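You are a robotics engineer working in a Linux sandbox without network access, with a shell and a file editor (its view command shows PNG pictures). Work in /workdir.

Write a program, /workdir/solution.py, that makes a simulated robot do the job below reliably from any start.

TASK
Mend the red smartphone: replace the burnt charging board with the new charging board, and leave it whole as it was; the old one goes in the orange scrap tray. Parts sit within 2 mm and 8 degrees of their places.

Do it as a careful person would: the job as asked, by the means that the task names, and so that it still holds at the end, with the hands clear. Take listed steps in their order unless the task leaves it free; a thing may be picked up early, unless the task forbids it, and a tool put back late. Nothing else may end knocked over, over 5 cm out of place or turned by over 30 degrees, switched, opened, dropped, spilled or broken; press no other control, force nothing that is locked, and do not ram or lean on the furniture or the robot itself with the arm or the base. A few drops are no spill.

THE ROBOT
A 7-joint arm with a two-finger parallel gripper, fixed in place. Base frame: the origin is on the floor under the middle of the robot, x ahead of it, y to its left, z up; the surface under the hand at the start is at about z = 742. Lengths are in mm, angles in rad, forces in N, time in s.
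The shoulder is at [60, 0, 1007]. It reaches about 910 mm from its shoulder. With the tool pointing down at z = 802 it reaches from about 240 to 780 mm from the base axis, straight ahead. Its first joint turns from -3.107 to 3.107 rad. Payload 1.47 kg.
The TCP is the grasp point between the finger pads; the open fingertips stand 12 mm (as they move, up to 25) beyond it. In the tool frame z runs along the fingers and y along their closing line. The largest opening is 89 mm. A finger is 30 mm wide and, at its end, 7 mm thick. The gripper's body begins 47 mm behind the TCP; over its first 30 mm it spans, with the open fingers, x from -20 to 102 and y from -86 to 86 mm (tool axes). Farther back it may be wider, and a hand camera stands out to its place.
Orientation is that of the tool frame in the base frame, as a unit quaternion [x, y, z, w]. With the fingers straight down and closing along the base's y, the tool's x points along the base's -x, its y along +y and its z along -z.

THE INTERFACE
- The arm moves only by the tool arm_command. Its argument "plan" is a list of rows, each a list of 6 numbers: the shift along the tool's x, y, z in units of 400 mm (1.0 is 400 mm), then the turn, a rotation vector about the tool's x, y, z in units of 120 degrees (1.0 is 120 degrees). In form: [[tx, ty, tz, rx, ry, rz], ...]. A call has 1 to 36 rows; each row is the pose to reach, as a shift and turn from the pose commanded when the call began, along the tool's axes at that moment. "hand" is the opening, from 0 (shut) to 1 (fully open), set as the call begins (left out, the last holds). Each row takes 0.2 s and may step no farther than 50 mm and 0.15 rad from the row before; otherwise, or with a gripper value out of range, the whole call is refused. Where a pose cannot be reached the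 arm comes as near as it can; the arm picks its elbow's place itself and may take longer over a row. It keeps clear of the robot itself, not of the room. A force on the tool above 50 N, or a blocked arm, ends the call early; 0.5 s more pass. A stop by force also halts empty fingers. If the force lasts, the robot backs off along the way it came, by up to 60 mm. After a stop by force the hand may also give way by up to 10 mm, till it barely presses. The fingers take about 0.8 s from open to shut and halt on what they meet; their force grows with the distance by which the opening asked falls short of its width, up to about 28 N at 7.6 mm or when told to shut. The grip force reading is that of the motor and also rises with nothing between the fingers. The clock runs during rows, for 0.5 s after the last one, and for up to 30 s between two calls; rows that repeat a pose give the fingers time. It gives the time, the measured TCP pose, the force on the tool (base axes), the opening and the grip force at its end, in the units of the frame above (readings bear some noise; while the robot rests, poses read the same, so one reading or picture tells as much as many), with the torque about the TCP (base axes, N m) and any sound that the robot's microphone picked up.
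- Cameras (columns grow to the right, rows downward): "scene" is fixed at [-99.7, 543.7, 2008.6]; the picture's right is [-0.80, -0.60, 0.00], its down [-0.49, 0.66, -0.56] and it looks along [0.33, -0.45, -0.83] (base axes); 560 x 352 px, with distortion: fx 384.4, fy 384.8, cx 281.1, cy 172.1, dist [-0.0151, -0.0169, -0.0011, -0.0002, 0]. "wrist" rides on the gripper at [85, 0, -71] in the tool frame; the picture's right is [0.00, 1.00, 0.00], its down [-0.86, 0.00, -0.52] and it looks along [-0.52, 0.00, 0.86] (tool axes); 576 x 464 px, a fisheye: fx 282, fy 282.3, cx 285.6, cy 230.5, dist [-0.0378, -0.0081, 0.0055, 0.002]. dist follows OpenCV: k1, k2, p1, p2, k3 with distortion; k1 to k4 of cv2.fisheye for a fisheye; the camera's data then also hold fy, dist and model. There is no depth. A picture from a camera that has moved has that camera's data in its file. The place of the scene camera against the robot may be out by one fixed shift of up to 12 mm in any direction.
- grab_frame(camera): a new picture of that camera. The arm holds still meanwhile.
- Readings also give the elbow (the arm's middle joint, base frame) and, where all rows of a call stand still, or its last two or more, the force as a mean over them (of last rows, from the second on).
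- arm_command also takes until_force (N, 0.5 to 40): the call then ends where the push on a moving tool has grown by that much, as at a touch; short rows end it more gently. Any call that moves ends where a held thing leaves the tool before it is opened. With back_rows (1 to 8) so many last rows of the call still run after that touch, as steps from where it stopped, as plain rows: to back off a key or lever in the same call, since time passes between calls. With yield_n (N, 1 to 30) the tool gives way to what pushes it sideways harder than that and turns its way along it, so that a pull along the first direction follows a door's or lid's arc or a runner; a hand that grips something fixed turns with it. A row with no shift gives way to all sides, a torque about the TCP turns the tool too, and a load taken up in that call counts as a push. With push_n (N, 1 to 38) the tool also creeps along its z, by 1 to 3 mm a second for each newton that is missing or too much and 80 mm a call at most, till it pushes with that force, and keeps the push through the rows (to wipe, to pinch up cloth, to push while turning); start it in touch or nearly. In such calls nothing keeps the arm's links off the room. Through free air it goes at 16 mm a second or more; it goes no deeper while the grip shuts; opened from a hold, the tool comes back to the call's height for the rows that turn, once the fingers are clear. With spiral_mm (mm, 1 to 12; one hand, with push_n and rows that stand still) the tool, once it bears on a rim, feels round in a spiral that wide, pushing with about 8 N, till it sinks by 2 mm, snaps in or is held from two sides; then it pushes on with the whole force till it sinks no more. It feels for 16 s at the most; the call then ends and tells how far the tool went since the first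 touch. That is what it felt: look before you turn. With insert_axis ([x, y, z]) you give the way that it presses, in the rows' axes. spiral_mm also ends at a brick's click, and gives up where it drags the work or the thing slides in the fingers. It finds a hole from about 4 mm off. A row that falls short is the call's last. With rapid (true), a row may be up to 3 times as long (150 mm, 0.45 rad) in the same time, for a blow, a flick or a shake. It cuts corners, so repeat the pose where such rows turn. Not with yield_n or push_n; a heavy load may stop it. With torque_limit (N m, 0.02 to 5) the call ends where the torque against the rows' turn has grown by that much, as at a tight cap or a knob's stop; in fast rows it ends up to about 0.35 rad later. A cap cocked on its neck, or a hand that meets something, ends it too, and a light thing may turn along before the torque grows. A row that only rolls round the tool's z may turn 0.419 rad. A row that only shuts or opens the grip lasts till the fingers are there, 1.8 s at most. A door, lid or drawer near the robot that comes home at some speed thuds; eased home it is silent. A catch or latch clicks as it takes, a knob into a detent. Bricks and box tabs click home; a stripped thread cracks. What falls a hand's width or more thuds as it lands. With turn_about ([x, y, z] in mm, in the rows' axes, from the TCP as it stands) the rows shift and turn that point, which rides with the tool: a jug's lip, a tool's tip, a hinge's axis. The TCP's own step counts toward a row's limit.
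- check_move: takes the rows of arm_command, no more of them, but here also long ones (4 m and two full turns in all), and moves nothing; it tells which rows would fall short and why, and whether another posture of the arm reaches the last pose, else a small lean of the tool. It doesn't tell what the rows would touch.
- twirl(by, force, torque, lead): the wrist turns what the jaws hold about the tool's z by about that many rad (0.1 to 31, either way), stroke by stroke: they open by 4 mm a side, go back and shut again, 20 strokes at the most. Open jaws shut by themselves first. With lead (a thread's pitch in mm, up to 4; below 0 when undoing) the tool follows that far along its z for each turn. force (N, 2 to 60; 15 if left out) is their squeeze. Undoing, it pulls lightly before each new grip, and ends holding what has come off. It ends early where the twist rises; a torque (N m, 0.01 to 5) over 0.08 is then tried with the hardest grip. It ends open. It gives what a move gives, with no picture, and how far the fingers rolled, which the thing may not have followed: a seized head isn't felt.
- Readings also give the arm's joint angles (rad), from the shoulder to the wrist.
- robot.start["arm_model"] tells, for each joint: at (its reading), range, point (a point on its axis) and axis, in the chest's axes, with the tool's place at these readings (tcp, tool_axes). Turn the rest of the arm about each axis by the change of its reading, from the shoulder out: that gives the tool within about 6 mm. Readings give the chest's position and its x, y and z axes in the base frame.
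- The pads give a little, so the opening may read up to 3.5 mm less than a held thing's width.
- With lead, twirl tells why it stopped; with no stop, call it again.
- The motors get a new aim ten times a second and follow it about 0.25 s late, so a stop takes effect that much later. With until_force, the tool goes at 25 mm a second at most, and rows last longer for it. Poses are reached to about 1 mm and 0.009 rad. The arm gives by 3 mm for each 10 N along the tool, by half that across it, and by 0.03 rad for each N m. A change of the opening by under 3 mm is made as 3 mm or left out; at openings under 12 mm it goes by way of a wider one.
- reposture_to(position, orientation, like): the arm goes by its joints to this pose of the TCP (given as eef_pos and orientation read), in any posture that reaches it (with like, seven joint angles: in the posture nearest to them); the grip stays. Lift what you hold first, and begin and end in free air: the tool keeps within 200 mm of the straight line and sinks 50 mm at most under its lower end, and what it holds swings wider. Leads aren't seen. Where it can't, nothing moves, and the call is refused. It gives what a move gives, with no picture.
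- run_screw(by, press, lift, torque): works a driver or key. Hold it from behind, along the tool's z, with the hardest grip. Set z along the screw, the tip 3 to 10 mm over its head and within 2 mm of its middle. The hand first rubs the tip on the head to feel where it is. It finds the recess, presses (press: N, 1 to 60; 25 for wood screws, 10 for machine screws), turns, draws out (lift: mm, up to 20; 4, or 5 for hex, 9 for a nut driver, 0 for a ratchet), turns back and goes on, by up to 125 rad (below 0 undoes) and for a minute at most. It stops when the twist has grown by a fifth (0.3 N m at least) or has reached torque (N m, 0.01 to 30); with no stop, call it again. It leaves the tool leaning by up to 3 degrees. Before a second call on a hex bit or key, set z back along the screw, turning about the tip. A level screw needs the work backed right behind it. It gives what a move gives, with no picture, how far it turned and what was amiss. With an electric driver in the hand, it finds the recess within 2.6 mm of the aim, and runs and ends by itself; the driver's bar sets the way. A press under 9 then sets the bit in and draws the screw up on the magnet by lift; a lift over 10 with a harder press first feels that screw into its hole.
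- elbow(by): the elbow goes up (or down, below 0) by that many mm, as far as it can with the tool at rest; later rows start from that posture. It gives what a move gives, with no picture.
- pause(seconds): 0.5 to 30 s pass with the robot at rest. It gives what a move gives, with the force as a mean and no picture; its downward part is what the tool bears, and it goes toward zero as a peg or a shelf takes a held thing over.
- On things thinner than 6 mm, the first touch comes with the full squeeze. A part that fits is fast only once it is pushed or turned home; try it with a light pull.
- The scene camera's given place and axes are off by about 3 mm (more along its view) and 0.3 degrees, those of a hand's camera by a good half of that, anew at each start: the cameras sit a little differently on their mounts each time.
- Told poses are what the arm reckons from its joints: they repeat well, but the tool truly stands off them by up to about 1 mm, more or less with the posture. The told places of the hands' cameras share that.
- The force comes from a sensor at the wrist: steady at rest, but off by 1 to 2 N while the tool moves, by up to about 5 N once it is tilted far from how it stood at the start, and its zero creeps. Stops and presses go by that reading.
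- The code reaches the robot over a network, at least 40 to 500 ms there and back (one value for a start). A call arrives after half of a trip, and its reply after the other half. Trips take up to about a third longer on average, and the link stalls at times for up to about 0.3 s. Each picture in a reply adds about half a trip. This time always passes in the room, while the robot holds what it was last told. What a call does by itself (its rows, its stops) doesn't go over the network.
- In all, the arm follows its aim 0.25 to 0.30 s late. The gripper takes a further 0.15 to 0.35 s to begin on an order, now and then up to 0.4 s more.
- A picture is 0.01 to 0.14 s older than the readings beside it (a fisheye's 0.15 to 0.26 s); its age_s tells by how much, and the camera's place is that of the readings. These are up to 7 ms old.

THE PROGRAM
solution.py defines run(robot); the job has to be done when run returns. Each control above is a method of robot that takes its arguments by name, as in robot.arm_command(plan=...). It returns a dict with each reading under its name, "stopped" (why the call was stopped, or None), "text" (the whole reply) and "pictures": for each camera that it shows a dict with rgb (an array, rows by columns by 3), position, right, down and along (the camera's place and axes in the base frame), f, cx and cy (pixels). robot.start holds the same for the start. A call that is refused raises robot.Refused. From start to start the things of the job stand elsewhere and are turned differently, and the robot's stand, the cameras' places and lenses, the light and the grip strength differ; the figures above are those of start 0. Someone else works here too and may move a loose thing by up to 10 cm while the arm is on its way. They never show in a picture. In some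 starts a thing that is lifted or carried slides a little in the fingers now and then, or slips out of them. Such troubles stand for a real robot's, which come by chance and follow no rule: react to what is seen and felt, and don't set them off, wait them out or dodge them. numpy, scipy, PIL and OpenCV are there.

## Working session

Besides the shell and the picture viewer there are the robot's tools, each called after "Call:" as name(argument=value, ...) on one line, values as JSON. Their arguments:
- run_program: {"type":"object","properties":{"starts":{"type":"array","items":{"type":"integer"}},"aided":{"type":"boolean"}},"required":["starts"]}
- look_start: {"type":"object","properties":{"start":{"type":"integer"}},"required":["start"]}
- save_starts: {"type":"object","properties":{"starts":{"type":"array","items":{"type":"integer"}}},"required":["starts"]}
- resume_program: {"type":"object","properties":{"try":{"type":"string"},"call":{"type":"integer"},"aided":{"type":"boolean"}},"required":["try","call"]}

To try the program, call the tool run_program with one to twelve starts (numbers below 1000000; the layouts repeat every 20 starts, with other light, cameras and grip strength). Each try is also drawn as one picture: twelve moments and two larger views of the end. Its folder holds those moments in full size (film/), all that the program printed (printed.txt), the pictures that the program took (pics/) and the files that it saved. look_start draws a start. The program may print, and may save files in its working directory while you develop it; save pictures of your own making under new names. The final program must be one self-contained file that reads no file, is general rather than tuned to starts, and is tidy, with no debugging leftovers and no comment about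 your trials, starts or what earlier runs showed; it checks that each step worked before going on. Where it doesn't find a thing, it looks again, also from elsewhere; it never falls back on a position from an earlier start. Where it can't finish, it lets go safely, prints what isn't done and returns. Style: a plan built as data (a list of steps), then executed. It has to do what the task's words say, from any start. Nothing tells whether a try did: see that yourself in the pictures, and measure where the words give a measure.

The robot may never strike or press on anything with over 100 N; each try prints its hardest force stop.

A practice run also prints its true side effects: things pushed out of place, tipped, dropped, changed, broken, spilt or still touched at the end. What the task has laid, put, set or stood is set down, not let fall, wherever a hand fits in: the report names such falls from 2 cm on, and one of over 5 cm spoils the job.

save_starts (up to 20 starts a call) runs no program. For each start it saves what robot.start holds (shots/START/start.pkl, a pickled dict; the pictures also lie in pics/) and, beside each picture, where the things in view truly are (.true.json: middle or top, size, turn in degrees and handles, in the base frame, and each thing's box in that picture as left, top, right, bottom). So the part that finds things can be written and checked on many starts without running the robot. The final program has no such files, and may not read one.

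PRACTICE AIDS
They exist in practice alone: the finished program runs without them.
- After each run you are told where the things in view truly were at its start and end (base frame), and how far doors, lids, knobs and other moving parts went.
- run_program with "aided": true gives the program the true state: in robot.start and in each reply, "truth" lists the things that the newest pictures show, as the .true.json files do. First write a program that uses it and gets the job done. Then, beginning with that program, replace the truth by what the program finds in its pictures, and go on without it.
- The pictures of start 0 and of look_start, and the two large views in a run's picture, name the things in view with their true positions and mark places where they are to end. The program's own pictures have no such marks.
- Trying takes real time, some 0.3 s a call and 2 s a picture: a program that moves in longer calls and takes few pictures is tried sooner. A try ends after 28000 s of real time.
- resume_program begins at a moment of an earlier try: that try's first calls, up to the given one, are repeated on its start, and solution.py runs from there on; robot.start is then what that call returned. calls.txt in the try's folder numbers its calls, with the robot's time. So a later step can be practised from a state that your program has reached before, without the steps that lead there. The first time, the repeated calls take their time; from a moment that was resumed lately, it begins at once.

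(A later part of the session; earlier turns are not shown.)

```bash
cd /workdir && ls && wc -l src/*.py && cat build.sh
```

```text
__pycache__
bak
build.sh
dev
pics
runs
shots
solution.py
src
start0
view
  280 src/a_arm.py
   94 src/b_cam.py
  337 src/c_see.py
  312 src/d_bench.py
  480 src/e_job.py
 1503 total
#!/bin/sh
# ./build.sh -> clean solution.py ; ./build.sh dev [extra.py] -> with logging hooks
cd /workdir; cat src/[a-z]_*.py > solution.py
if [ "$1" = dev ]; then cat dev/hook.py $2 >> solution.py; fi
python3 -m py_compile solution.py
```

```bash
cd /workdir && cat src/e_job.py
```

```text
# ---------------------------------------------------------------- taking hold

def tool_for(pose, grip, span):
    """The TCP's pose at which the shut fingers hold a part in that grip."""
    return pose @ grip @ DOWN @ frame(z=-finger_reach(span))


def shut_on(bench, part, pose, span, slack=1.5):
    """Shuts the fingers with their full squeeze, and tells whether they hold something of the part's width."""
    arm = bench.arm
    arm.jaws(span - 9)
    if abs(arm.width - span) > slack:
        return False
    part.held, part.seated, arm.load = inv(arm.pose) @ pose, False, arm.width
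    return True


def let_go(bench, part):
    arm = bench.arm
    part.pose, part.held = arm.pose @ part.held, None
    arm.jaws(arm.width + 7)
    arm.drive(raised(arm.aim, 12), step=4)


def take_out(bench, part):
    """Grips a part in the phone just above the fences round it, and draws it off its catch."""
    arm = bench.arm
    part.pose = level(part.pose, bench.mat + part.seat[2, 3])
    tool = tool_for(part.pose, part.grip, part.span)
    bench.travel(tool, opening=part.span + 8)
    arm.move(raised(tool, 8))
    rise = 0.0
    for _ in range(3):
        arm.settle(raised(tool, rise))
        if shut_on(bench, part, part.pose, part.span):
            part.square, part.spot = False, None
            arm.drive(raised(arm.aim, 18), step=1.5 if part.snaps else 3)
            return
        rise += 0.6 if arm.width > part.span else -0.5  # they met the fence, or they passed over the part
        arm.jaws(part.span + 8)
    raise Trouble("the fingers find no hold on it")


def lies_flat(bench, part):
    return part.pose[2, 3] < bench.mat + TRAY_FLOOR + 0.3 and lean(part.pose) < 1


def body_points(part):
    size = np.r_[(part.shape.high[0] - part.shape.low[0])[:2], part.shape.height]
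    return carry(part.pose @ part.shape.middle, CUBE * size / 2), size


def any_grips(bench, part):
    """Ways to take a part from above however it lies, as (fingertips' pose, width, depth); the best first."""
    (body, size), taken, ways = body_points(part), 1 - bench.open_mat(part), []
    for (x, y, rise), span in zip(part.pose[:3, :3].T, size):
        slope = np.degrees(np.arcsin(np.clip(rise, -1, 1)))
        middle = frame(*body.mean(axis=0), np.degrees(np.arctan2(-x, y)), roll=np.clip(slope, -15, 15))
        along, _, up = carry(inv(middle), body).T
        for shift in range(-45, 46, 9):
            if abs(slope) < 30 and span < FULL_OPENING - 12 and abs(shift) < along.max() + 5:
                between = up[abs(along - shift) < 13]
                tips = middle @ frame(shift, 0, between.min())
                under_fingers = inside(bench.cells, tips, (16, span / 2 + 12)) & ~inside(bench.cells, tips, (17, span / 2 + 3))
                cost = 0.3 * taken[under_fingers].sum() + abs(slope) + 0.5 * abs(shift) + 5 * (abs(span - part.span) > 1)
                ways.append((cost, tips, span, np.ptp(between)))
    return [way[1:] for way in sorted(ways, key=lambda way: way[0])[:6]]


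def feel_down(bench, part, tool, opening, depth):
    """Lowers the open fingers round a part to that depth below a pose at most; tells whether they touched something."""
    arm, top = bench.arm, carry(part.pose, part.shape.corners)[:, 2].max()
    bench.travel(tool, top - bench.mat + 35, opening=opening)
    arm.lower(arm.lowest - top - 5)
    return arm.touch(arm.aim[2, 3] - tool[2, 3] + depth)


def take_squarely(bench, part):
    """Takes a part that lies flat in the grip that its seat needs; tells whether the fingers had room."""
    arm, tool = bench.arm, bench.either_way(tool_for(part.pose, part.grip, part.span))
    if tool is None:
        return False
    feel_down(bench, part, tool, part.span + 5, part.grip[2, 3] + 3)
    rise = arm.lowest - part.pose[2, 3]
    if rise > 1.2:
        return False
    arm.settle(raised(tool, rise))
    if not shut_on(bench, part, raised(part.pose, rise), part.span):
        raise Trouble("the fingers missed it")
    return True


def take_anyhow(bench, part):
    """Tries one grip after another, until the fingers get deep enough; tells whether they did."""
    arm = bench.arm
    for tips, span, depth in any_grips(bench, part):
        tool = bench.either_way(tool_for(tips, np.eye(4), span))
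        if tool is None:
            continue
        on_phone = within(tips, bench.jig, COVER.half + 5) and tips[2, 3] > bench.mat + 20
        touched = feel_down(bench, part, tool, span + 9, -0.7 if on_phone else 2.5)
        if arm.pose[2, 3] - tool[2, 3] < depth / 2:
            if touched:
                arm.drive(raised(arm.pose, 0.8))
            if not shut_on(bench, part, part.pose, span, 5.0):
                raise Trouble("the fingers missed it")
            return True
    return False


def draw_clear(bench, part):
    """Slides a part a little way into the open, under the tips of the shut fingers."""
    arm, (body, _), taken = bench.arm, body_points(part), 1 - bench.open_mat(part)
    middle = frame(*body.mean(axis=0))

    def crowding(shift):
        return sum(taken[inside(bench.cells, frame(*shift * share) @ part.pose, part.shape.half + 8)].sum()
                   for share in (0.3, 0.6, 1.0))

    shift = min((22 * np.array([np.cos(turn), np.sin(turn)]) for turn in np.arange(16) * np.pi / 8), key=crowding)
    if bench.in_tray(middle):
        shift = offset(middle, bench.tray)[:2]
    for turn in (0, 45, -45, 90):
        # Only the trailing end of the fingertips bears on the part, so that they keep off what it lies against.
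        tips = middle @ frame(yaw=np.degrees(np.arctan2(shift[1], shift[0])) + turn) @ frame(11 + 0.15 * part.shape.half.min())
        top = body[inside(body, tips, (16, 8)), 2].max()
        tool = bench.either_way(tool_for(at_height(tips, top), np.eye(4), 0))
        if tool is not None and feel_down(bench, part, tool, 0, 5) and arm.lowest < top + 4:
            arm.slide(frame(*shift) @ arm.aim)
            part.pose = frame(*shift) @ part.pose
            return


def pick_up(bench, part):
    """Takes a loose part from where it was last seen; where the fingers have no room, it is drawn clear instead."""
    square = lies_flat(bench, part) and take_squarely(bench, part)
    if not (square or take_anyhow(bench, part)):
        draw_clear(bench, part)
        raise Trouble("the fingers had no room round it")
    part.square = square
    bench.arm.drive(raised(bench.arm.aim, 15), step=4)
    if not square:
        bench.travel(level(bench.arm.aim) @ DOWN)


# ---------------------------------------------------------------- setting down

def set_down(bench, part, pose, leeway):
    """Lowers the held part until it bears and lets go; gives False if it bears too high."""
    arm = bench.arm
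    tool = pose @ inv(part.held)
    arm.move(at_height(tool, arm.aim[2, 3]))
    arm.lower(arm.aim[2, 3] - tool[2, 3] - 8)
    arm.touch(arm.aim[2, 3] - tool[2, 3] + 6)
    if arm.pose[2, 3] > tool[2, 3] + leeway:
        return False
    arm.ease()
    let_go(bench, part)
    if lean(part.pose) < 45:
        part.pose = level(part.pose, bench.mat + (TRAY_FLOOR if bench.in_tray(pose) else 0.0))
    return True


def resting_pose(bench, part, place):
    """The pose at which the held part meets a place, with the lean that it has in the hand."""
    now = bench.arm.aim @ part.held
    pose = frame(yaw=heading(place) - heading(now)) @ now
    pose[:3, 3] = place[:3, 3] + (0, 0, pose[2, 3] - carry(pose, part.shape.corners)[:, 2].min())
    return pose


def lay_aside(bench, part, suits=lambda spot: True):
    """Sets the held part down on a bare spot of the mat."""
    def in_reach(spot):
        tool = resting_pose(bench, part, spot) @ inv(part.held)
        return reachable(tool) and bench.clear(tool) and suits(spot)

    for attempt in range(6):
        spot = bench.free_spot(part, in_reach)
        pose = resting_pose(bench, part, spot)
        bench.travel(pose @ inv(part.held))
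        bench.look()
        if bench.has_room(part, spot):
            if set_down(bench, part, pose, 5.0 + 3 * attempt):
                bench.find(part)
                return
            bench.free[norm(bench.cells - spot[:3, 3], axis=-1) < 25] = False
    raise Trouble("it can't be set down")


def scrap(bench, part):
    """Sets the held part down in the tray; if it can be, in the middle and with the fingers along the tray."""
    arm = bench.arm
    bench.find_tray()
    tools = (bench.either_way(bench.tray @ frame(shift, 0, 28, 90 + turn) @ DOWN)
             for turn in (0, 20, -20, 45, -45, 70, -70, 90) for shift in (0, -8, 8))
    tool = next((tool for tool in tools if tool is not None), None)
    if tool is None:
        raise Trouble("the tray is out of reach")
    turn = heading(tool) - heading(arm.aim)
    pose = resting_pose(bench, part, frame(*tool[:2, 3], bench.mat + TRAY_FLOOR, heading(arm.aim @ part.held) + turn))
    bench.travel(pose @ inv(part.held))
    if not set_down(bench, part, pose, 10.0):
        raise Trouble("the way into the tray is blocked")
    if not is_scrapped(bench, part):
        raise Trouble("it is not in the tray")


def is_scrapped(bench, part):
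    """Looks whether the part lies down in the tray."""
    bench.find_tray()
    bench.find(part)
    corners = carry(part.pose, part.shape.corners)
    return inside(corners, bench.tray, TRAY.half).all() and corners[:, 2].mean() < bench.mat + TRAY_FLOOR + 10


# ---------------------------------------------------------------- turning over

def swing(part, pose):
    """For a part at a pose: a frame that points the way it will tip, and the hand's poses to take and to stand it."""
    way = max((level(pose @ part.grip, pose[2, 3]) @ frame(yaw=turn) for turn in (0, 180)),
              key=lambda way: abs(wrap(heading(way) - bearing(way))))
    way[:3, 3] = pose[:3, 3]
    length = 2 * abs(part.grip[:2, 0]) @ part.shape.half
    # A corner of the pads takes the part so near its edge that the other edge will reach down to the mat.
    corner = way @ frame(length / 2 - np.clip(length - 15, 2.5, 8))
    take = tool_for(corner, frame(pitch=60) @ frame(-15), part.span)
    stand = tool_for(way, frame(yaw=180, pitch=-32) @ frame(15), part.span)
    return way, take, stand


def can_swing(bench, part, pose):
    """Whether the leaning hand has room there, between the part and the robot."""
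    way, take, stand = swing(part, pose)
    under_hand = np.vstack([grid(way @ frame(x), half_x, half_y, 10).reshape(-1, 3)
                            for x, half_x, half_y in ((62, 70, 80), (-26, 20, 20))])
    return (abs(wrap(heading(way) - bearing(way))) > 125 and norm((pose[:3, 3] - SHOULDER)[:2]) > 530
            and all(reachable(tool) and bench.clear(tool) for tool in (take, stand))
            and not inside(under_hand, bench.jig, CLOSED_JIG.half).any()
            and not inside(under_hand, bench.tray, TRAY.half + 5).any())


def stand_on_edge(bench, part):
    """Takes an overturned part with the hand leaning far back, and sets it down with the hand leaning forward."""
    arm = bench.arm
    way, take, stand = swing(part, level(part.pose, bench.mat))
    bench.travel(way @ DOWN, opening=part.span + 8)
    bench.travel(take)
    arm.lower(arm.lowest - bench.mat - 10)
    if not arm.touch(14) or arm.lowest > bench.mat + 1.5:
        raise Trouble("the leaning hand has no room")
    arm.settle(raised(take, arm.lowest - bench.mat + 0.2))
    if not shut_on(bench, part, part.pose, part.span):
        raise Trouble("the fingers missed it")
    bench.travel(way @ DOWN)
    bench.travel(way @ frame(yaw=180) @ DOWN)
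    bench.travel(stand)
    arm.touch(arm.lowest - bench.mat + 3)
    arm.ease()
    let_go(bench, part)


def tip_over(bench, part):
    """Pushes a part that stands on edge over onto its back."""
    arm, body, (x, y, _) = bench.arm, body_points(part)[0], part.pose[:3, 2]
    facing = frame(*body.mean(axis=0)[:2], bench.mat + np.ptp(body[:, 2]) - 5, np.degrees(np.arctan2(y, x)))
    tool = bench.either_way(tool_for(facing @ frame(26), np.eye(4), 0))
    if tool is not None:
        bench.travel(tool, opening=0)
        arm.lower(arm.aim[2, 3] - tool[2, 3])
        arm.drive(facing @ frame(-26) @ inv(facing) @ tool, step=3, until_force=5)
        part.pose = level(facing @ frame(-12), bench.mat)


def turn_over(bench, part):
    """Lays the held part in the open and brings its face up; it has to be taken anew after that."""
    lay_aside(bench, part, lambda spot: can_swing(bench, part, spot))
    if lean(part.pose) > 135:
        stand_on_edge(bench, part)
    if lean(part.pose) > 45:
        tip_over(bench, part)
    raise Trouble("it lay the wrong way up")


# ---------------------------------------------------------------- putting back

def slide_in_hand(bench, part):
    """How far a picture shows the held part to have slid along the pads."""
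    view = bench.look()
    seen = fit([view], part.shape, view.tool @ part.held, (3.5, 1.0, 0), (0, 0, 1), GREY)
    return offset(view.tool, seen)[0] - part.held[0, 3]


def feel_in(arm, tool, gap):
    """Lowers the held part with a light push, and circles until it is within that gap of its depth."""
    pushed = pressing(tool, 1.2)
    arm.drive(pushed, rest=2)
    for yaw in (0.0, 0.7, -0.7):
        for radius in (0.8, 1.4):
            if arm.pose[2, 3] - tool[2, 3] < gap:
                return True
            ring = [frame(radius * np.cos(turn), radius * np.sin(turn)) @ pushed @ frame(yaw=yaw)
                    for turn in np.radians(np.arange(0, 361, 30))]
            arm.drive(*ring, pushed, rest=2)
    return arm.pose[2, 3] - tool[2, 3] < gap


def push_home(arm, idle, most):
    """Pushes straight down, step by step, until the catch takes or gives way, or the push is that hard."""
    for _ in range(20):
        push, height = arm.force - idle, arm.pose[2, 3]
        if arm.latched or push[2] > most:
            break
        arm.drive(frame(0.08 * push[0], 0.08 * push[1]) @ pressing(arm.aim, 2.0), rest=2)
        if height - arm.pose[2, 3] > 0.55 and arm.load is not None:
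            break
    arm.ease()


def press_on(bench, part):
    """Presses a part home with the tips of the shut fingers."""
    arm = bench.arm
    tool = bench.jig @ part.seat @ frame(z=part.shape.height + finger_reach(0)) @ DOWN
    bench.travel(tool, opening=0)
    arm.settle(raised(tool, 7), upright=0.6)
    idle = arm.force
    if arm.touch(10) and arm.pose[2, 3] < tool[2, 3] + 3:
        push_home(arm, idle, 40)
    bench.travel(tool, opening=part.span + 8)


def refit(bench, part):
    """Puts the held part into its seat; if that fails, the part is laid aside to be taken anew."""
    arm = bench.arm
    seat = bench.jig @ part.seat
    if part.square:
        # Shutting has centred the part between the fingers and turned it square to them.
        held = inv(tool_for(np.eye(4), part.grip, part.span))
        held = min((held, frame(yaw=180) @ held), key=lambda pose: norm(offset(pose, part.held)[3:]))
        held[[0, 2], 3] = part.held[[0, 2], 3]
        part.held, tool = held, seat @ inv(held)
        bench.travel(tool)
        arm.settle(raised(tool, 9), upright=0.6)
        if abs(slide_in_hand(bench, part)) < 1.5:
            arm.sounds, idle = "", arm.force
            if feel_in(arm, tool, 2.4 if part.snaps else 0.85):
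                push_home(arm, idle, 30 if part.snaps else 0)
                let_go(bench, part)
                part.pose = seat
                if part.snaps and not arm.latched:
                    press_on(bench, part)
                bench.find(part)
                if part.seated and (arm.latched or not part.snaps):
                    return
                raise Trouble("it does not sit in its place")
            arm.drive(raised(tool, 12), step=3)
    lay_aside(bench, part)
    raise Trouble("it has to be taken anew")


# ---------------------------------------------------------------- the job

def recover(bench, part):
    """After a mishap: gets the hand up and clear, and notes where a lost part should be sought."""
    arm = bench.arm
    if part.held is not None and arm.load is None:
        pose, seat = arm.pose @ part.held, bench.jig @ part.seat
        part.pose, part.held = seat if within(pose, seat, 4) else level(pose, bench.mat), None
    if part.held is None:
        part.seated = False
        arm.jaws(arm.width + 8)
    bench.travel(arm.aim)
    if lean(arm.aim @ DOWN) > 10:
        bench.travel(level(arm.aim) @ DOWN)


def check_beneath(bench, part):
    """Makes sure that the part which this one will cover is still in its place."""
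    beneath = bench.parts.get(part.covers)
    if beneath and not bench.on_jig(part.pose):
        bench.find(beneath)
        if not beneath.seated:
            put_in(bench, beneath)
            bench.find(part)


def move_part(bench, part, deliver):
    """Takes a part and delivers it; after a mishap it is sought and taken anew."""
    part.before = bench.look_over()
    for attempt in range(14):
        try:
            if attempt:
                recover(bench, part)
            if part.held is None:
                if deliver is scrap and not part.seated and is_scrapped(bench, part):
                    return
                if deliver is not scrap and not part.seated:
                    bench.find(part)
                if attempt and deliver is refit:
                    check_beneath(bench, part)
                (take_out if bench.at_seat(part, 5, 10) else pick_up)(bench, part)
            face_up = lean(bench.arm.aim @ part.held) < 45
            (deliver if face_up or deliver is scrap else turn_over)(bench, part)
            if deliver is scrap or lean(part.pose) < 45:
                return
        except Lost:
            raise
        except Trouble as trouble:
            print(f"The {part.name}: {trouble}.")
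    raise Trouble(f"the {part.name} could not be moved")


def survey(bench, new_board):
    bench.find_jig()
    bench.find(new_board)
    bench.find_tray()


def keep_room_for(bench, part):
    part.spot = bench.free_spot(part)


def take_off(bench, part):
    move_part(bench, part, lay_aside)


def throw_out(bench, part):
    move_part(bench, part, scrap)


def put_in(bench, part):
    move_part(bench, part, refit)


def stand_clear(bench):
    """Sets down what is still held, and raises the empty hand."""
    part = bench.in_hand
    if part:
        try:
            lay_aside(bench, part)
        except Trouble:
            bench.arm.touch(60)
    if bench.in_hand:
        let_go(bench, part)
    if bench.jig is not None:
        bench.travel(bench.arm.aim, 150)


PLAN = [(survey, "new board"),
        (take_off, "battery cover"),
        (keep_room_for, "battery"),
        (take_off, "bottom cover"),
        (take_off, "battery"),
        (take_off, "speaker"),
        (throw_out, "burnt board"),
        (put_in, "new board"),
        (put_in, "speaker"),
        (put_in, "battery"),
        (put_in, "bottom cover"),
        (put_in, "battery cover"),
        (throw_out, "burnt board")]  # does nothing while the board is still in the tray


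def run(robot):
    bench = Bench(robot)
    for index, (action, name) in enumerate(PLAN):
        try:
            action(bench, bench.parts[name])
        except Trouble as trouble:
            left = "; ".join(f"{step.__name__.replace('_', ' ')}: {thing}" for step, thing in PLAN[index:])
            print(f"Stopped, since {trouble}. Not done: {left}.")
            break
    else:
        print("The phone is whole again with the new charging board, and the burnt one lies in the scrap tray.")
    try:
        stand_clear(bench)
    except Trouble as trouble:
        print(f"The hand could not be raised: {trouble}.")
```

```bash
cd /workdir && cat src/d_bench.py
```

```text
# ---------------------------------------------------------------- the things of the job

@dataclass
class Part:
    name: str
    shape: Shape
    seat: np.ndarray  # its pose in the jig's frame
    grip: np.ndarray  # the middle of the fingertips' edges, in its own frame
    span: float  # its width between the fingers
    snaps: bool = False
    covers: str = None  # the part that has to be in before it
    seated: bool = True
    pose: np.ndarray = None  # where it was last seen or left
    spot: np.ndarray = None  # a place on the mat that is kept for it
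    held: np.ndarray = None  # its pose in the tool frame while it is in the hand
    square: bool = False  # it is held just as its seat needs it
    before: View = None  # a picture of the mat from before it was last taken

    @property
    def room(self):
        """Half the size of the place that it needs together with the open fingers."""
        pads = carry(self.grip, [(x, y, 0) for x in (-15, 15) for y in (-self.span / 2 - 12, self.span / 2 + 12)])
        return np.maximum(abs(pads[:, :2]).max(axis=0), self.shape.half)


def phone_parts():
    board_seat, board_grip = frame(-49.0, 0.0, 23.3), frame(z=1.4)
    # The speaker is taken with a lean, so that the fingers clear the board's sockets.
    speaker_grip = frame(0.0, 5.9, 2.3, yaw=-90.0, pitch=7.0)
    parts = [Part("battery cover", COVER, frame(0.0, 0.0, 23.0), frame(z=1.7), 60.0, True, "bottom cover"),
             Part("bottom cover", BOTTOM_COVER, frame(-46.6, 0.0, 25.0), frame(z=0.7), 54.7, True, "battery"),
             Part("battery", BATTERY, frame(-12.0, 0.0, 23.3), frame(4.0, 0.0, 1.4), 50.0, False, "speaker"),
             Part("speaker", SPEAKER, frame(-50.0, -7.0, 25.0), speaker_grip, 14.8, True, "new board"),
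             Part("burnt board", BURNT_BOARD, board_seat, board_grip, 50.0),
             Part("new board", NEW_BOARD, board_seat, board_grip, 50.0, seated=False)]
    return {part.name: part for part in parts}


TABLE_Z = 742.0  # roughly; the true height is felt on the phone
PHONE_TOP, FENCE_TOP, TRAY_FLOOR = 31.4, 24.7, 4.0  # above the mat
CLEARANCE = 38.0  # things are carried that high: over the phone, yet low enough for a slip to do no harm
LOOKOUTS = [(440, 340), (480, 100), (220, 500), (440, -200), (200, -450)]
OVERVIEWS = [(-20, -140, -90), (-60, 0, -20), (-40, 70, -90), (30, 40, -20), (-90, -110, -45)]
SCREW_VIEWS = [(-70, 0, 68, 0), (-10, 0, 108, 0), (-50, 0, 70, -90), (-10, -20, 108, -90), (-30, 0, 108, -180),
               (-50, 0, 66, 0)]
MAP_HALF, MAP_CELL = np.array([210.0, 270.0]), 2.0


class Bench:
    """What the robot knows of the workplace, and the ways in which it looks at it."""

    def __init__(self, robot):
        self.robot = robot
        self.arm = Arm(robot)
        self.mount = camera_mount(robot.start)
        self.parts = phone_parts()
        self.jig = self.tray = None
        self.cells = self.free = self.bare = None  # points on the mat; which are free now, and which ever were

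    @property
    def mat(self):
        return self.jig[2, 3]

    @property
    def in_hand(self):
        return next((part for part in self.parts.values() if part.held is not None), None)

    def lying(self, but):
        """The other parts that lie about loose."""
        return [part for part in self.parts.values() if part is not but and part.pose is not None and not part.seated]

    # ---- getting about

    def clear(self, tool):
        """Whether the hand keeps off the tall instruments beside the mat and the leaflet behind it."""
        local = inv(self.jig) @ tool
        hand = grid(local @ frame(z=25), 16, 64, 8), grid(local @ frame(41, 0, -47), 63, 90, 9)
        x, y, z = np.vstack([points.reshape(-1, 3) for points in hand]).T
        return not np.any((x > 168 + 0.3 * z) | ((x > 65) & (y < -219) & (z < 108)))

    def either_way(self, tool):
        """The tool's pose or its half turn, which grips alike, or None; the camera keeps to the robot's side."""
        poses = sorted((tool, tool @ frame(yaw=180)), key=lambda pose: abs(wrap(heading(pose) + 40)))
        return next((pose for pose in poses if reachable(pose) and self.clear(pose)), None)

    def travel(self, goal, height=0.0, opening=None):
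        """Rises, then goes over to above a pose: to that height above the mat, or as low as is safe."""
        arm, part = self.arm, self.in_hand
        hang = max(26.0, carry(part.held, part.shape.corners)[:, 2].max() if part else 0.0)
        low = self.mat + CLEARANCE + hang
        if arm.aim[2, 3] < low - 1:
            arm.move(at_height(arm.aim, low), step=12)
        arm.move(drawn_in(at_height(goal, max(low, self.mat + height))), step=22 if part else 40, rest=1,
                 opening=opening)

    def look(self, pose=None):
        if pose is not None:
            self.arm.move(drawn_in(pose), rest=1)
        data = self.robot.grab_frame(camera="wrist")["pictures"]["wrist"]
        view = View(data, self.arm.pose, self.mount, self.arm.width)
        if self.free is not None:
            self.note_free_mat(view)
        return view

    def look_at(self, place, yaw=0.0, beyond=35.0, height=75.0):
        """A picture of a place that is clear of the fingers."""
        yaw = yaw if abs(wrist_turn(frame(*place[:3, 3], yaw))) < 160 else bearing(place) - 25
        tool = frame(*place[:2, 3], self.mat + 64, yaw) @ frame(beyond) @ DOWN
        while not self.clear(tool):
            tool[:2, 3] += 0.1 * (self.jig[:2, 3] - tool[:2, 3])
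        self.travel(tool, 0.0 if self.in_hand else height)
        return self.look()

    def look_over(self):
        """A picture of the whole mat, always from the same place."""
        self.travel(self.jig @ frame(-40, 20, 0, -10) @ DOWN, 225, opening=FULL_OPENING)
        return self.look()

    def overviews(self):
        """Pictures of the mat, one after the other, each from elsewhere; a held part is kept low."""
        height, pitch = (0.0, 0.0) if self.in_hand else (180.0, 12.0)
        if not self.in_hand:
            yield self.look_over()
        for x, y, yaw in OVERVIEWS:
            self.travel(self.jig @ frame(x, y, 0.0, yaw, pitch) @ DOWN, height)
            yield self.look()

    # ---- free places on the mat

    def note_free_mat(self, view):
        ray = self.cells - view.pose[:3, 3]
        shown = view.shows(self.cells) & (norm(ray[..., :2], axis=-1) < -1.1 * ray[..., 2])
        part = self.in_hand
        if part:
            pose = view.tool @ part.held
            shown &= ~part.shape.padded(5).cast(view.eye(pose), carry(inv(pose), self.cells))[0]
        red, green, blue = np.moveaxis(view.sample(cv2.blur(view.rgb, (2, 2)), self.cells), -1, 0)
        self.free[shown] = (green > 1.15 * np.maximum(red, blue))[shown]
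        self.bare |= self.free

    def open_mat(self, part):
        """Which cells of the mat are free, or taken by nothing but this part."""
        hidden = part.held is None and inside(self.cells, part.pose, part.shape.half + 12)
        free = cv2.medianBlur(np.uint8(self.free | (self.bare & hidden)), 3)
        for other in self.lying(but=part):
            free[inside(self.cells, other.pose, other.shape.half)] = 0
        return free

    def room_for(self, part, yaw):
        """For each cell of the mat, how much bare mat would be left round the part, so turned, and the fingers."""
        free = self.open_mat(part)
        for other in self.parts.values():
            place = other.spot if other.seated else other.pose
            if other is not part and place is not None:
                free[inside(self.cells, place, other.room)] = 0
        reach = norm(part.room)
        kernel = inside(grid(np.eye(4), reach, reach, MAP_CELL), frame(yaw=yaw - heading(self.jig)), part.room)
        return cv2.distanceTransform(cv2.erode(free, np.uint8(kernel), borderValue=0), cv2.DIST_L2, 5) * MAP_CELL

    def has_room(self, part, spot):
        cell = norm(self.cells - spot[:3, 3], axis=-1).argmin()
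        return self.room_for(part, heading(spot)).flat[cell] >= 3

    def free_spot(self, part, suits=lambda spot: True, near=None, turns=range(-180, 180, 30), ample=16):
        """A suitable pose on bare mat: near a place, little turned, and with room to spare up to what is ample."""
        near = self.jig @ frame(-40) if near is None else near
        yaws = heading(self.jig) + np.array(turns, float)
        cells = self.cells[::2, ::2]
        room = np.array([self.room_for(part, yaw)[::2, ::2] for yaw in yaws])
        cost = norm(cells - near[:3, 3], axis=-1) - 6 * np.minimum(room, ample) + 0.6 * np.abs(turns)[:, None, None]
        for index in np.argsort(np.where(room >= 4, cost, np.inf), axis=None)[:np.sum(room >= 4)]:
            turn, row, column = np.unravel_index(index, cost.shape)
            spot = frame(*cells[row, column], yaws[turn])
            tool = raised(spot @ part.grip @ DOWN, 22)
            if overreach(tool) < -22 and self.either_way(frame(6, -6) @ tool) is not None and suits(spot):
                return spot
        raise Trouble("there is no free place on the mat")

    # ---- finding the phone and the tray

    def sight_jig(self):
        """The rough pose of the jig, in which the phone's top points away from the robot, and pictures of it."""
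        for index, (x, y) in enumerate(LOOKOUTS):
            lookout = frame(x, y, TABLE_Z + 270, min(0.0, bearing(frame(x, y)) - 25), 15) @ DOWN
            if index == 0:
                self.arm.reposture(lookout)
            far = self.look(lookout)
            score, jig = search(far, CLOSED_JIG, frame(x + 40, y, TABLE_Z), 260, 85, margin=10)[0]
            if score > 0.6:
                near = self.look(frame(*jig[:3, 3]) @ frame(-50, 0, 190, -10, 10) @ DOWN)
                score, jig = search(near, CLOSED_JIG, jig, 30, 20, margin=10)[0]
                if score > 0.65:
                    return jig, [far, near]
        raise Lost("the red phone is nowhere to be seen")

    def find_jig(self):
        """Finds the closed phone, feels its height and calibrates the camera on the jig's screws."""
        arm = self.arm
        jig, overviews = self.sight_jig()
        arm.move(jig @ frame(-20, 0, PHONE_TOP + 50) @ DOWN, opening=15, rest=1)
        if not arm.touch(45):
            raise Trouble("the phone can't be felt")
        self.jig = at_height(jig, arm.lowest - PHONE_TOP)
        self.travel(arm.aim, 80, opening=FULL_OPENING)
        views = [self.look(self.jig @ frame(*pose) @ DOWN) for pose in SCREW_VIEWS]
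        self.mount, self.jig = calibrate(views, fit(views, CLOSED_JIG, self.jig, (5, 5, 0), (0, 0, 4)))
        for part in self.parts.values():
            part.pose = self.jig @ part.seat if part.seated else None
        self.cells = grid(self.jig, *MAP_HALF, MAP_CELL)
        self.free, self.bare = np.zeros((2, *self.cells.shape[:2]), bool)
        for view in overviews:
            view.mount = self.mount
            self.note_free_mat(view)

    def find_tray(self):
        """Looks for the tray from close by, and all over the mat if it is not where it was."""
        def guesses():
            if self.tray is not None:
                yield self.tray
            for view in self.overviews():
                score, pose = search(view, TRAY, self.jig, 250, 90, margin=8)[0]
                if score > 0.6:
                    yield pose

        for pose in guesses():
            for radius in (110, 30):
                view = self.look_at(pose, beyond=50)
                last, (score, pose) = pose, search(view, TRAY, pose, radius, 90, margin=8)[0]
                if score < 0.6:
                    break
                if norm(offset(last, pose)[:3]) < 25:
                    self.tray = fit([view], TRAY, pose, (7, 7, 0), (0, 0, 6))
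                    return
        raise Lost("the scrap tray is nowhere to be seen")

    # ---- finding parts

    def in_tray(self, pose):
        return self.tray is not None and within(pose, self.tray, TRAY.half - 5)

    def on_jig(self, pose):
        return within(pose, self.jig, CLOSED_JIG.half)

    def ground_at(self, pose):
        return GREY if self.on_jig(pose) else ORANGE if self.in_tray(pose) else GREEN

    def height_at(self, points):
        """About how high the middle of a thing lies that has fallen there."""
        return self.mat + 4 + 10 * inside(points, self.jig, CLOSED_JIG.half) + 14 * inside(points, self.jig, COVER.half)

    def at_seat(self, part, shift, turn):
        miss = offset(self.jig @ part.seat, part.pose)
        return norm(miss[:3]) < shift and norm(miss[3:]) < np.radians(turn)

    def confirm(self, part):
        """Looks whether the part lies flat, face up, about where it was left; gives its pose or None."""
        shape, pose = part.shape, part.pose
        tool = self.either_way(raised(pose @ part.grip @ DOWN, 22))
        view = self.look_at(pose, 0.0 if tool is None else heading(tool), beyond=10, height=0)
        ground = self.ground_at(pose)
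        found = fit([view], shape, search(view, shape, pose, 8, 10, ground)[0][1], ground=ground)
        face, back = (likeness(view, shape, found @ shape.middle @ turn @ inv(shape.middle), ground)
                      for turn in HALF_TURNS[::2])
        likely = face > (0.4 if ground == GREY else 0.62) and (ground != GREEN or face > back)
        return found if likely and norm(offset(pose, found)[:3]) < 5 else None

    def examine(self, part, guess, change):
        """Looks at a place from two sides; gives how far it is to be trusted that the part is there, and its pose."""
        ground = self.ground_at(guess)
        floor = self.mat + (TRAY_FLOOR if ground == ORANGE else 0.0)
        views = [self.look_at(guess, yaw) for yaw in (0, -90)]
        pose, merit, looks, news = locate(views, change, part.shape, guess, floor, ground)
        # A plain back looks like many things, so its looks count only where the part is known to have been.
        known = lean(pose) < 45 or (part.pose is not None and within(pose, part.pose, 8))
        trust = merit + 0.3 * looks if news > 0.12 or (known and looks > 0.6) else 0.0
        return trust, fit(views, part.shape, pose, ground=ground) if lean(pose) < 1 else pose

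    def sightings(self, part, view):
        """Some (likeness, pose) at which a picture seems to show the part's face, on the mat or in the tray."""
        found = search(view, part.shape, self.jig, 260)
        if self.tray is not None:
            found += search(view, part.shape, raised(self.tray, TRAY_FLOOR), 50, ground=ORANGE)
        return [(score, pose) for score, pose in found
                if score > 0.45 and not any(within(pose, other.pose, other.shape.half) for other in self.lying(part))]

    def seek(self, part):
        """The pose of a part that is not as it was left; the mat is looked over from one place after another."""
        change = None
        for view in self.overviews():
            guesses = self.sightings(part, view)
            if change is None:
                change = part.before or view, view
                guesses += turned_up(change, part.shape, self.jig, self.height_at)
            if part.pose is not None:
                guesses = [(score - 0.001 * norm(offset(pose, part.pose)[:3]), pose) for score, pose in guesses]
                guesses += [(0.3, part.pose)] * (view is change[1])
            seen = []
            for score, guess in sorted(guesses, key=lambda item: -item[0])[:5]:
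                if score > 0.05 and not any(within(guess, pose, 6) or trust > 0.95 for trust, pose in seen):
                    seen.append(self.examine(part, guess, change))
            trust, pose = max(seen, key=lambda item: item[0], default=(0.0, None))
            if trust > 0.5:
                return pose
        raise Lost(f"the {part.name} is nowhere to be seen")

    def find(self, part):
        """Brings the pose of a part up to date."""
        pose = self.confirm(part) if part.pose is not None and lean(part.pose) < 1 else None
        part.pose = self.seek(part) if pose is None else pose
        part.seated = self.at_seat(part, 3.0 if part.snaps else 1.8, 5)
```

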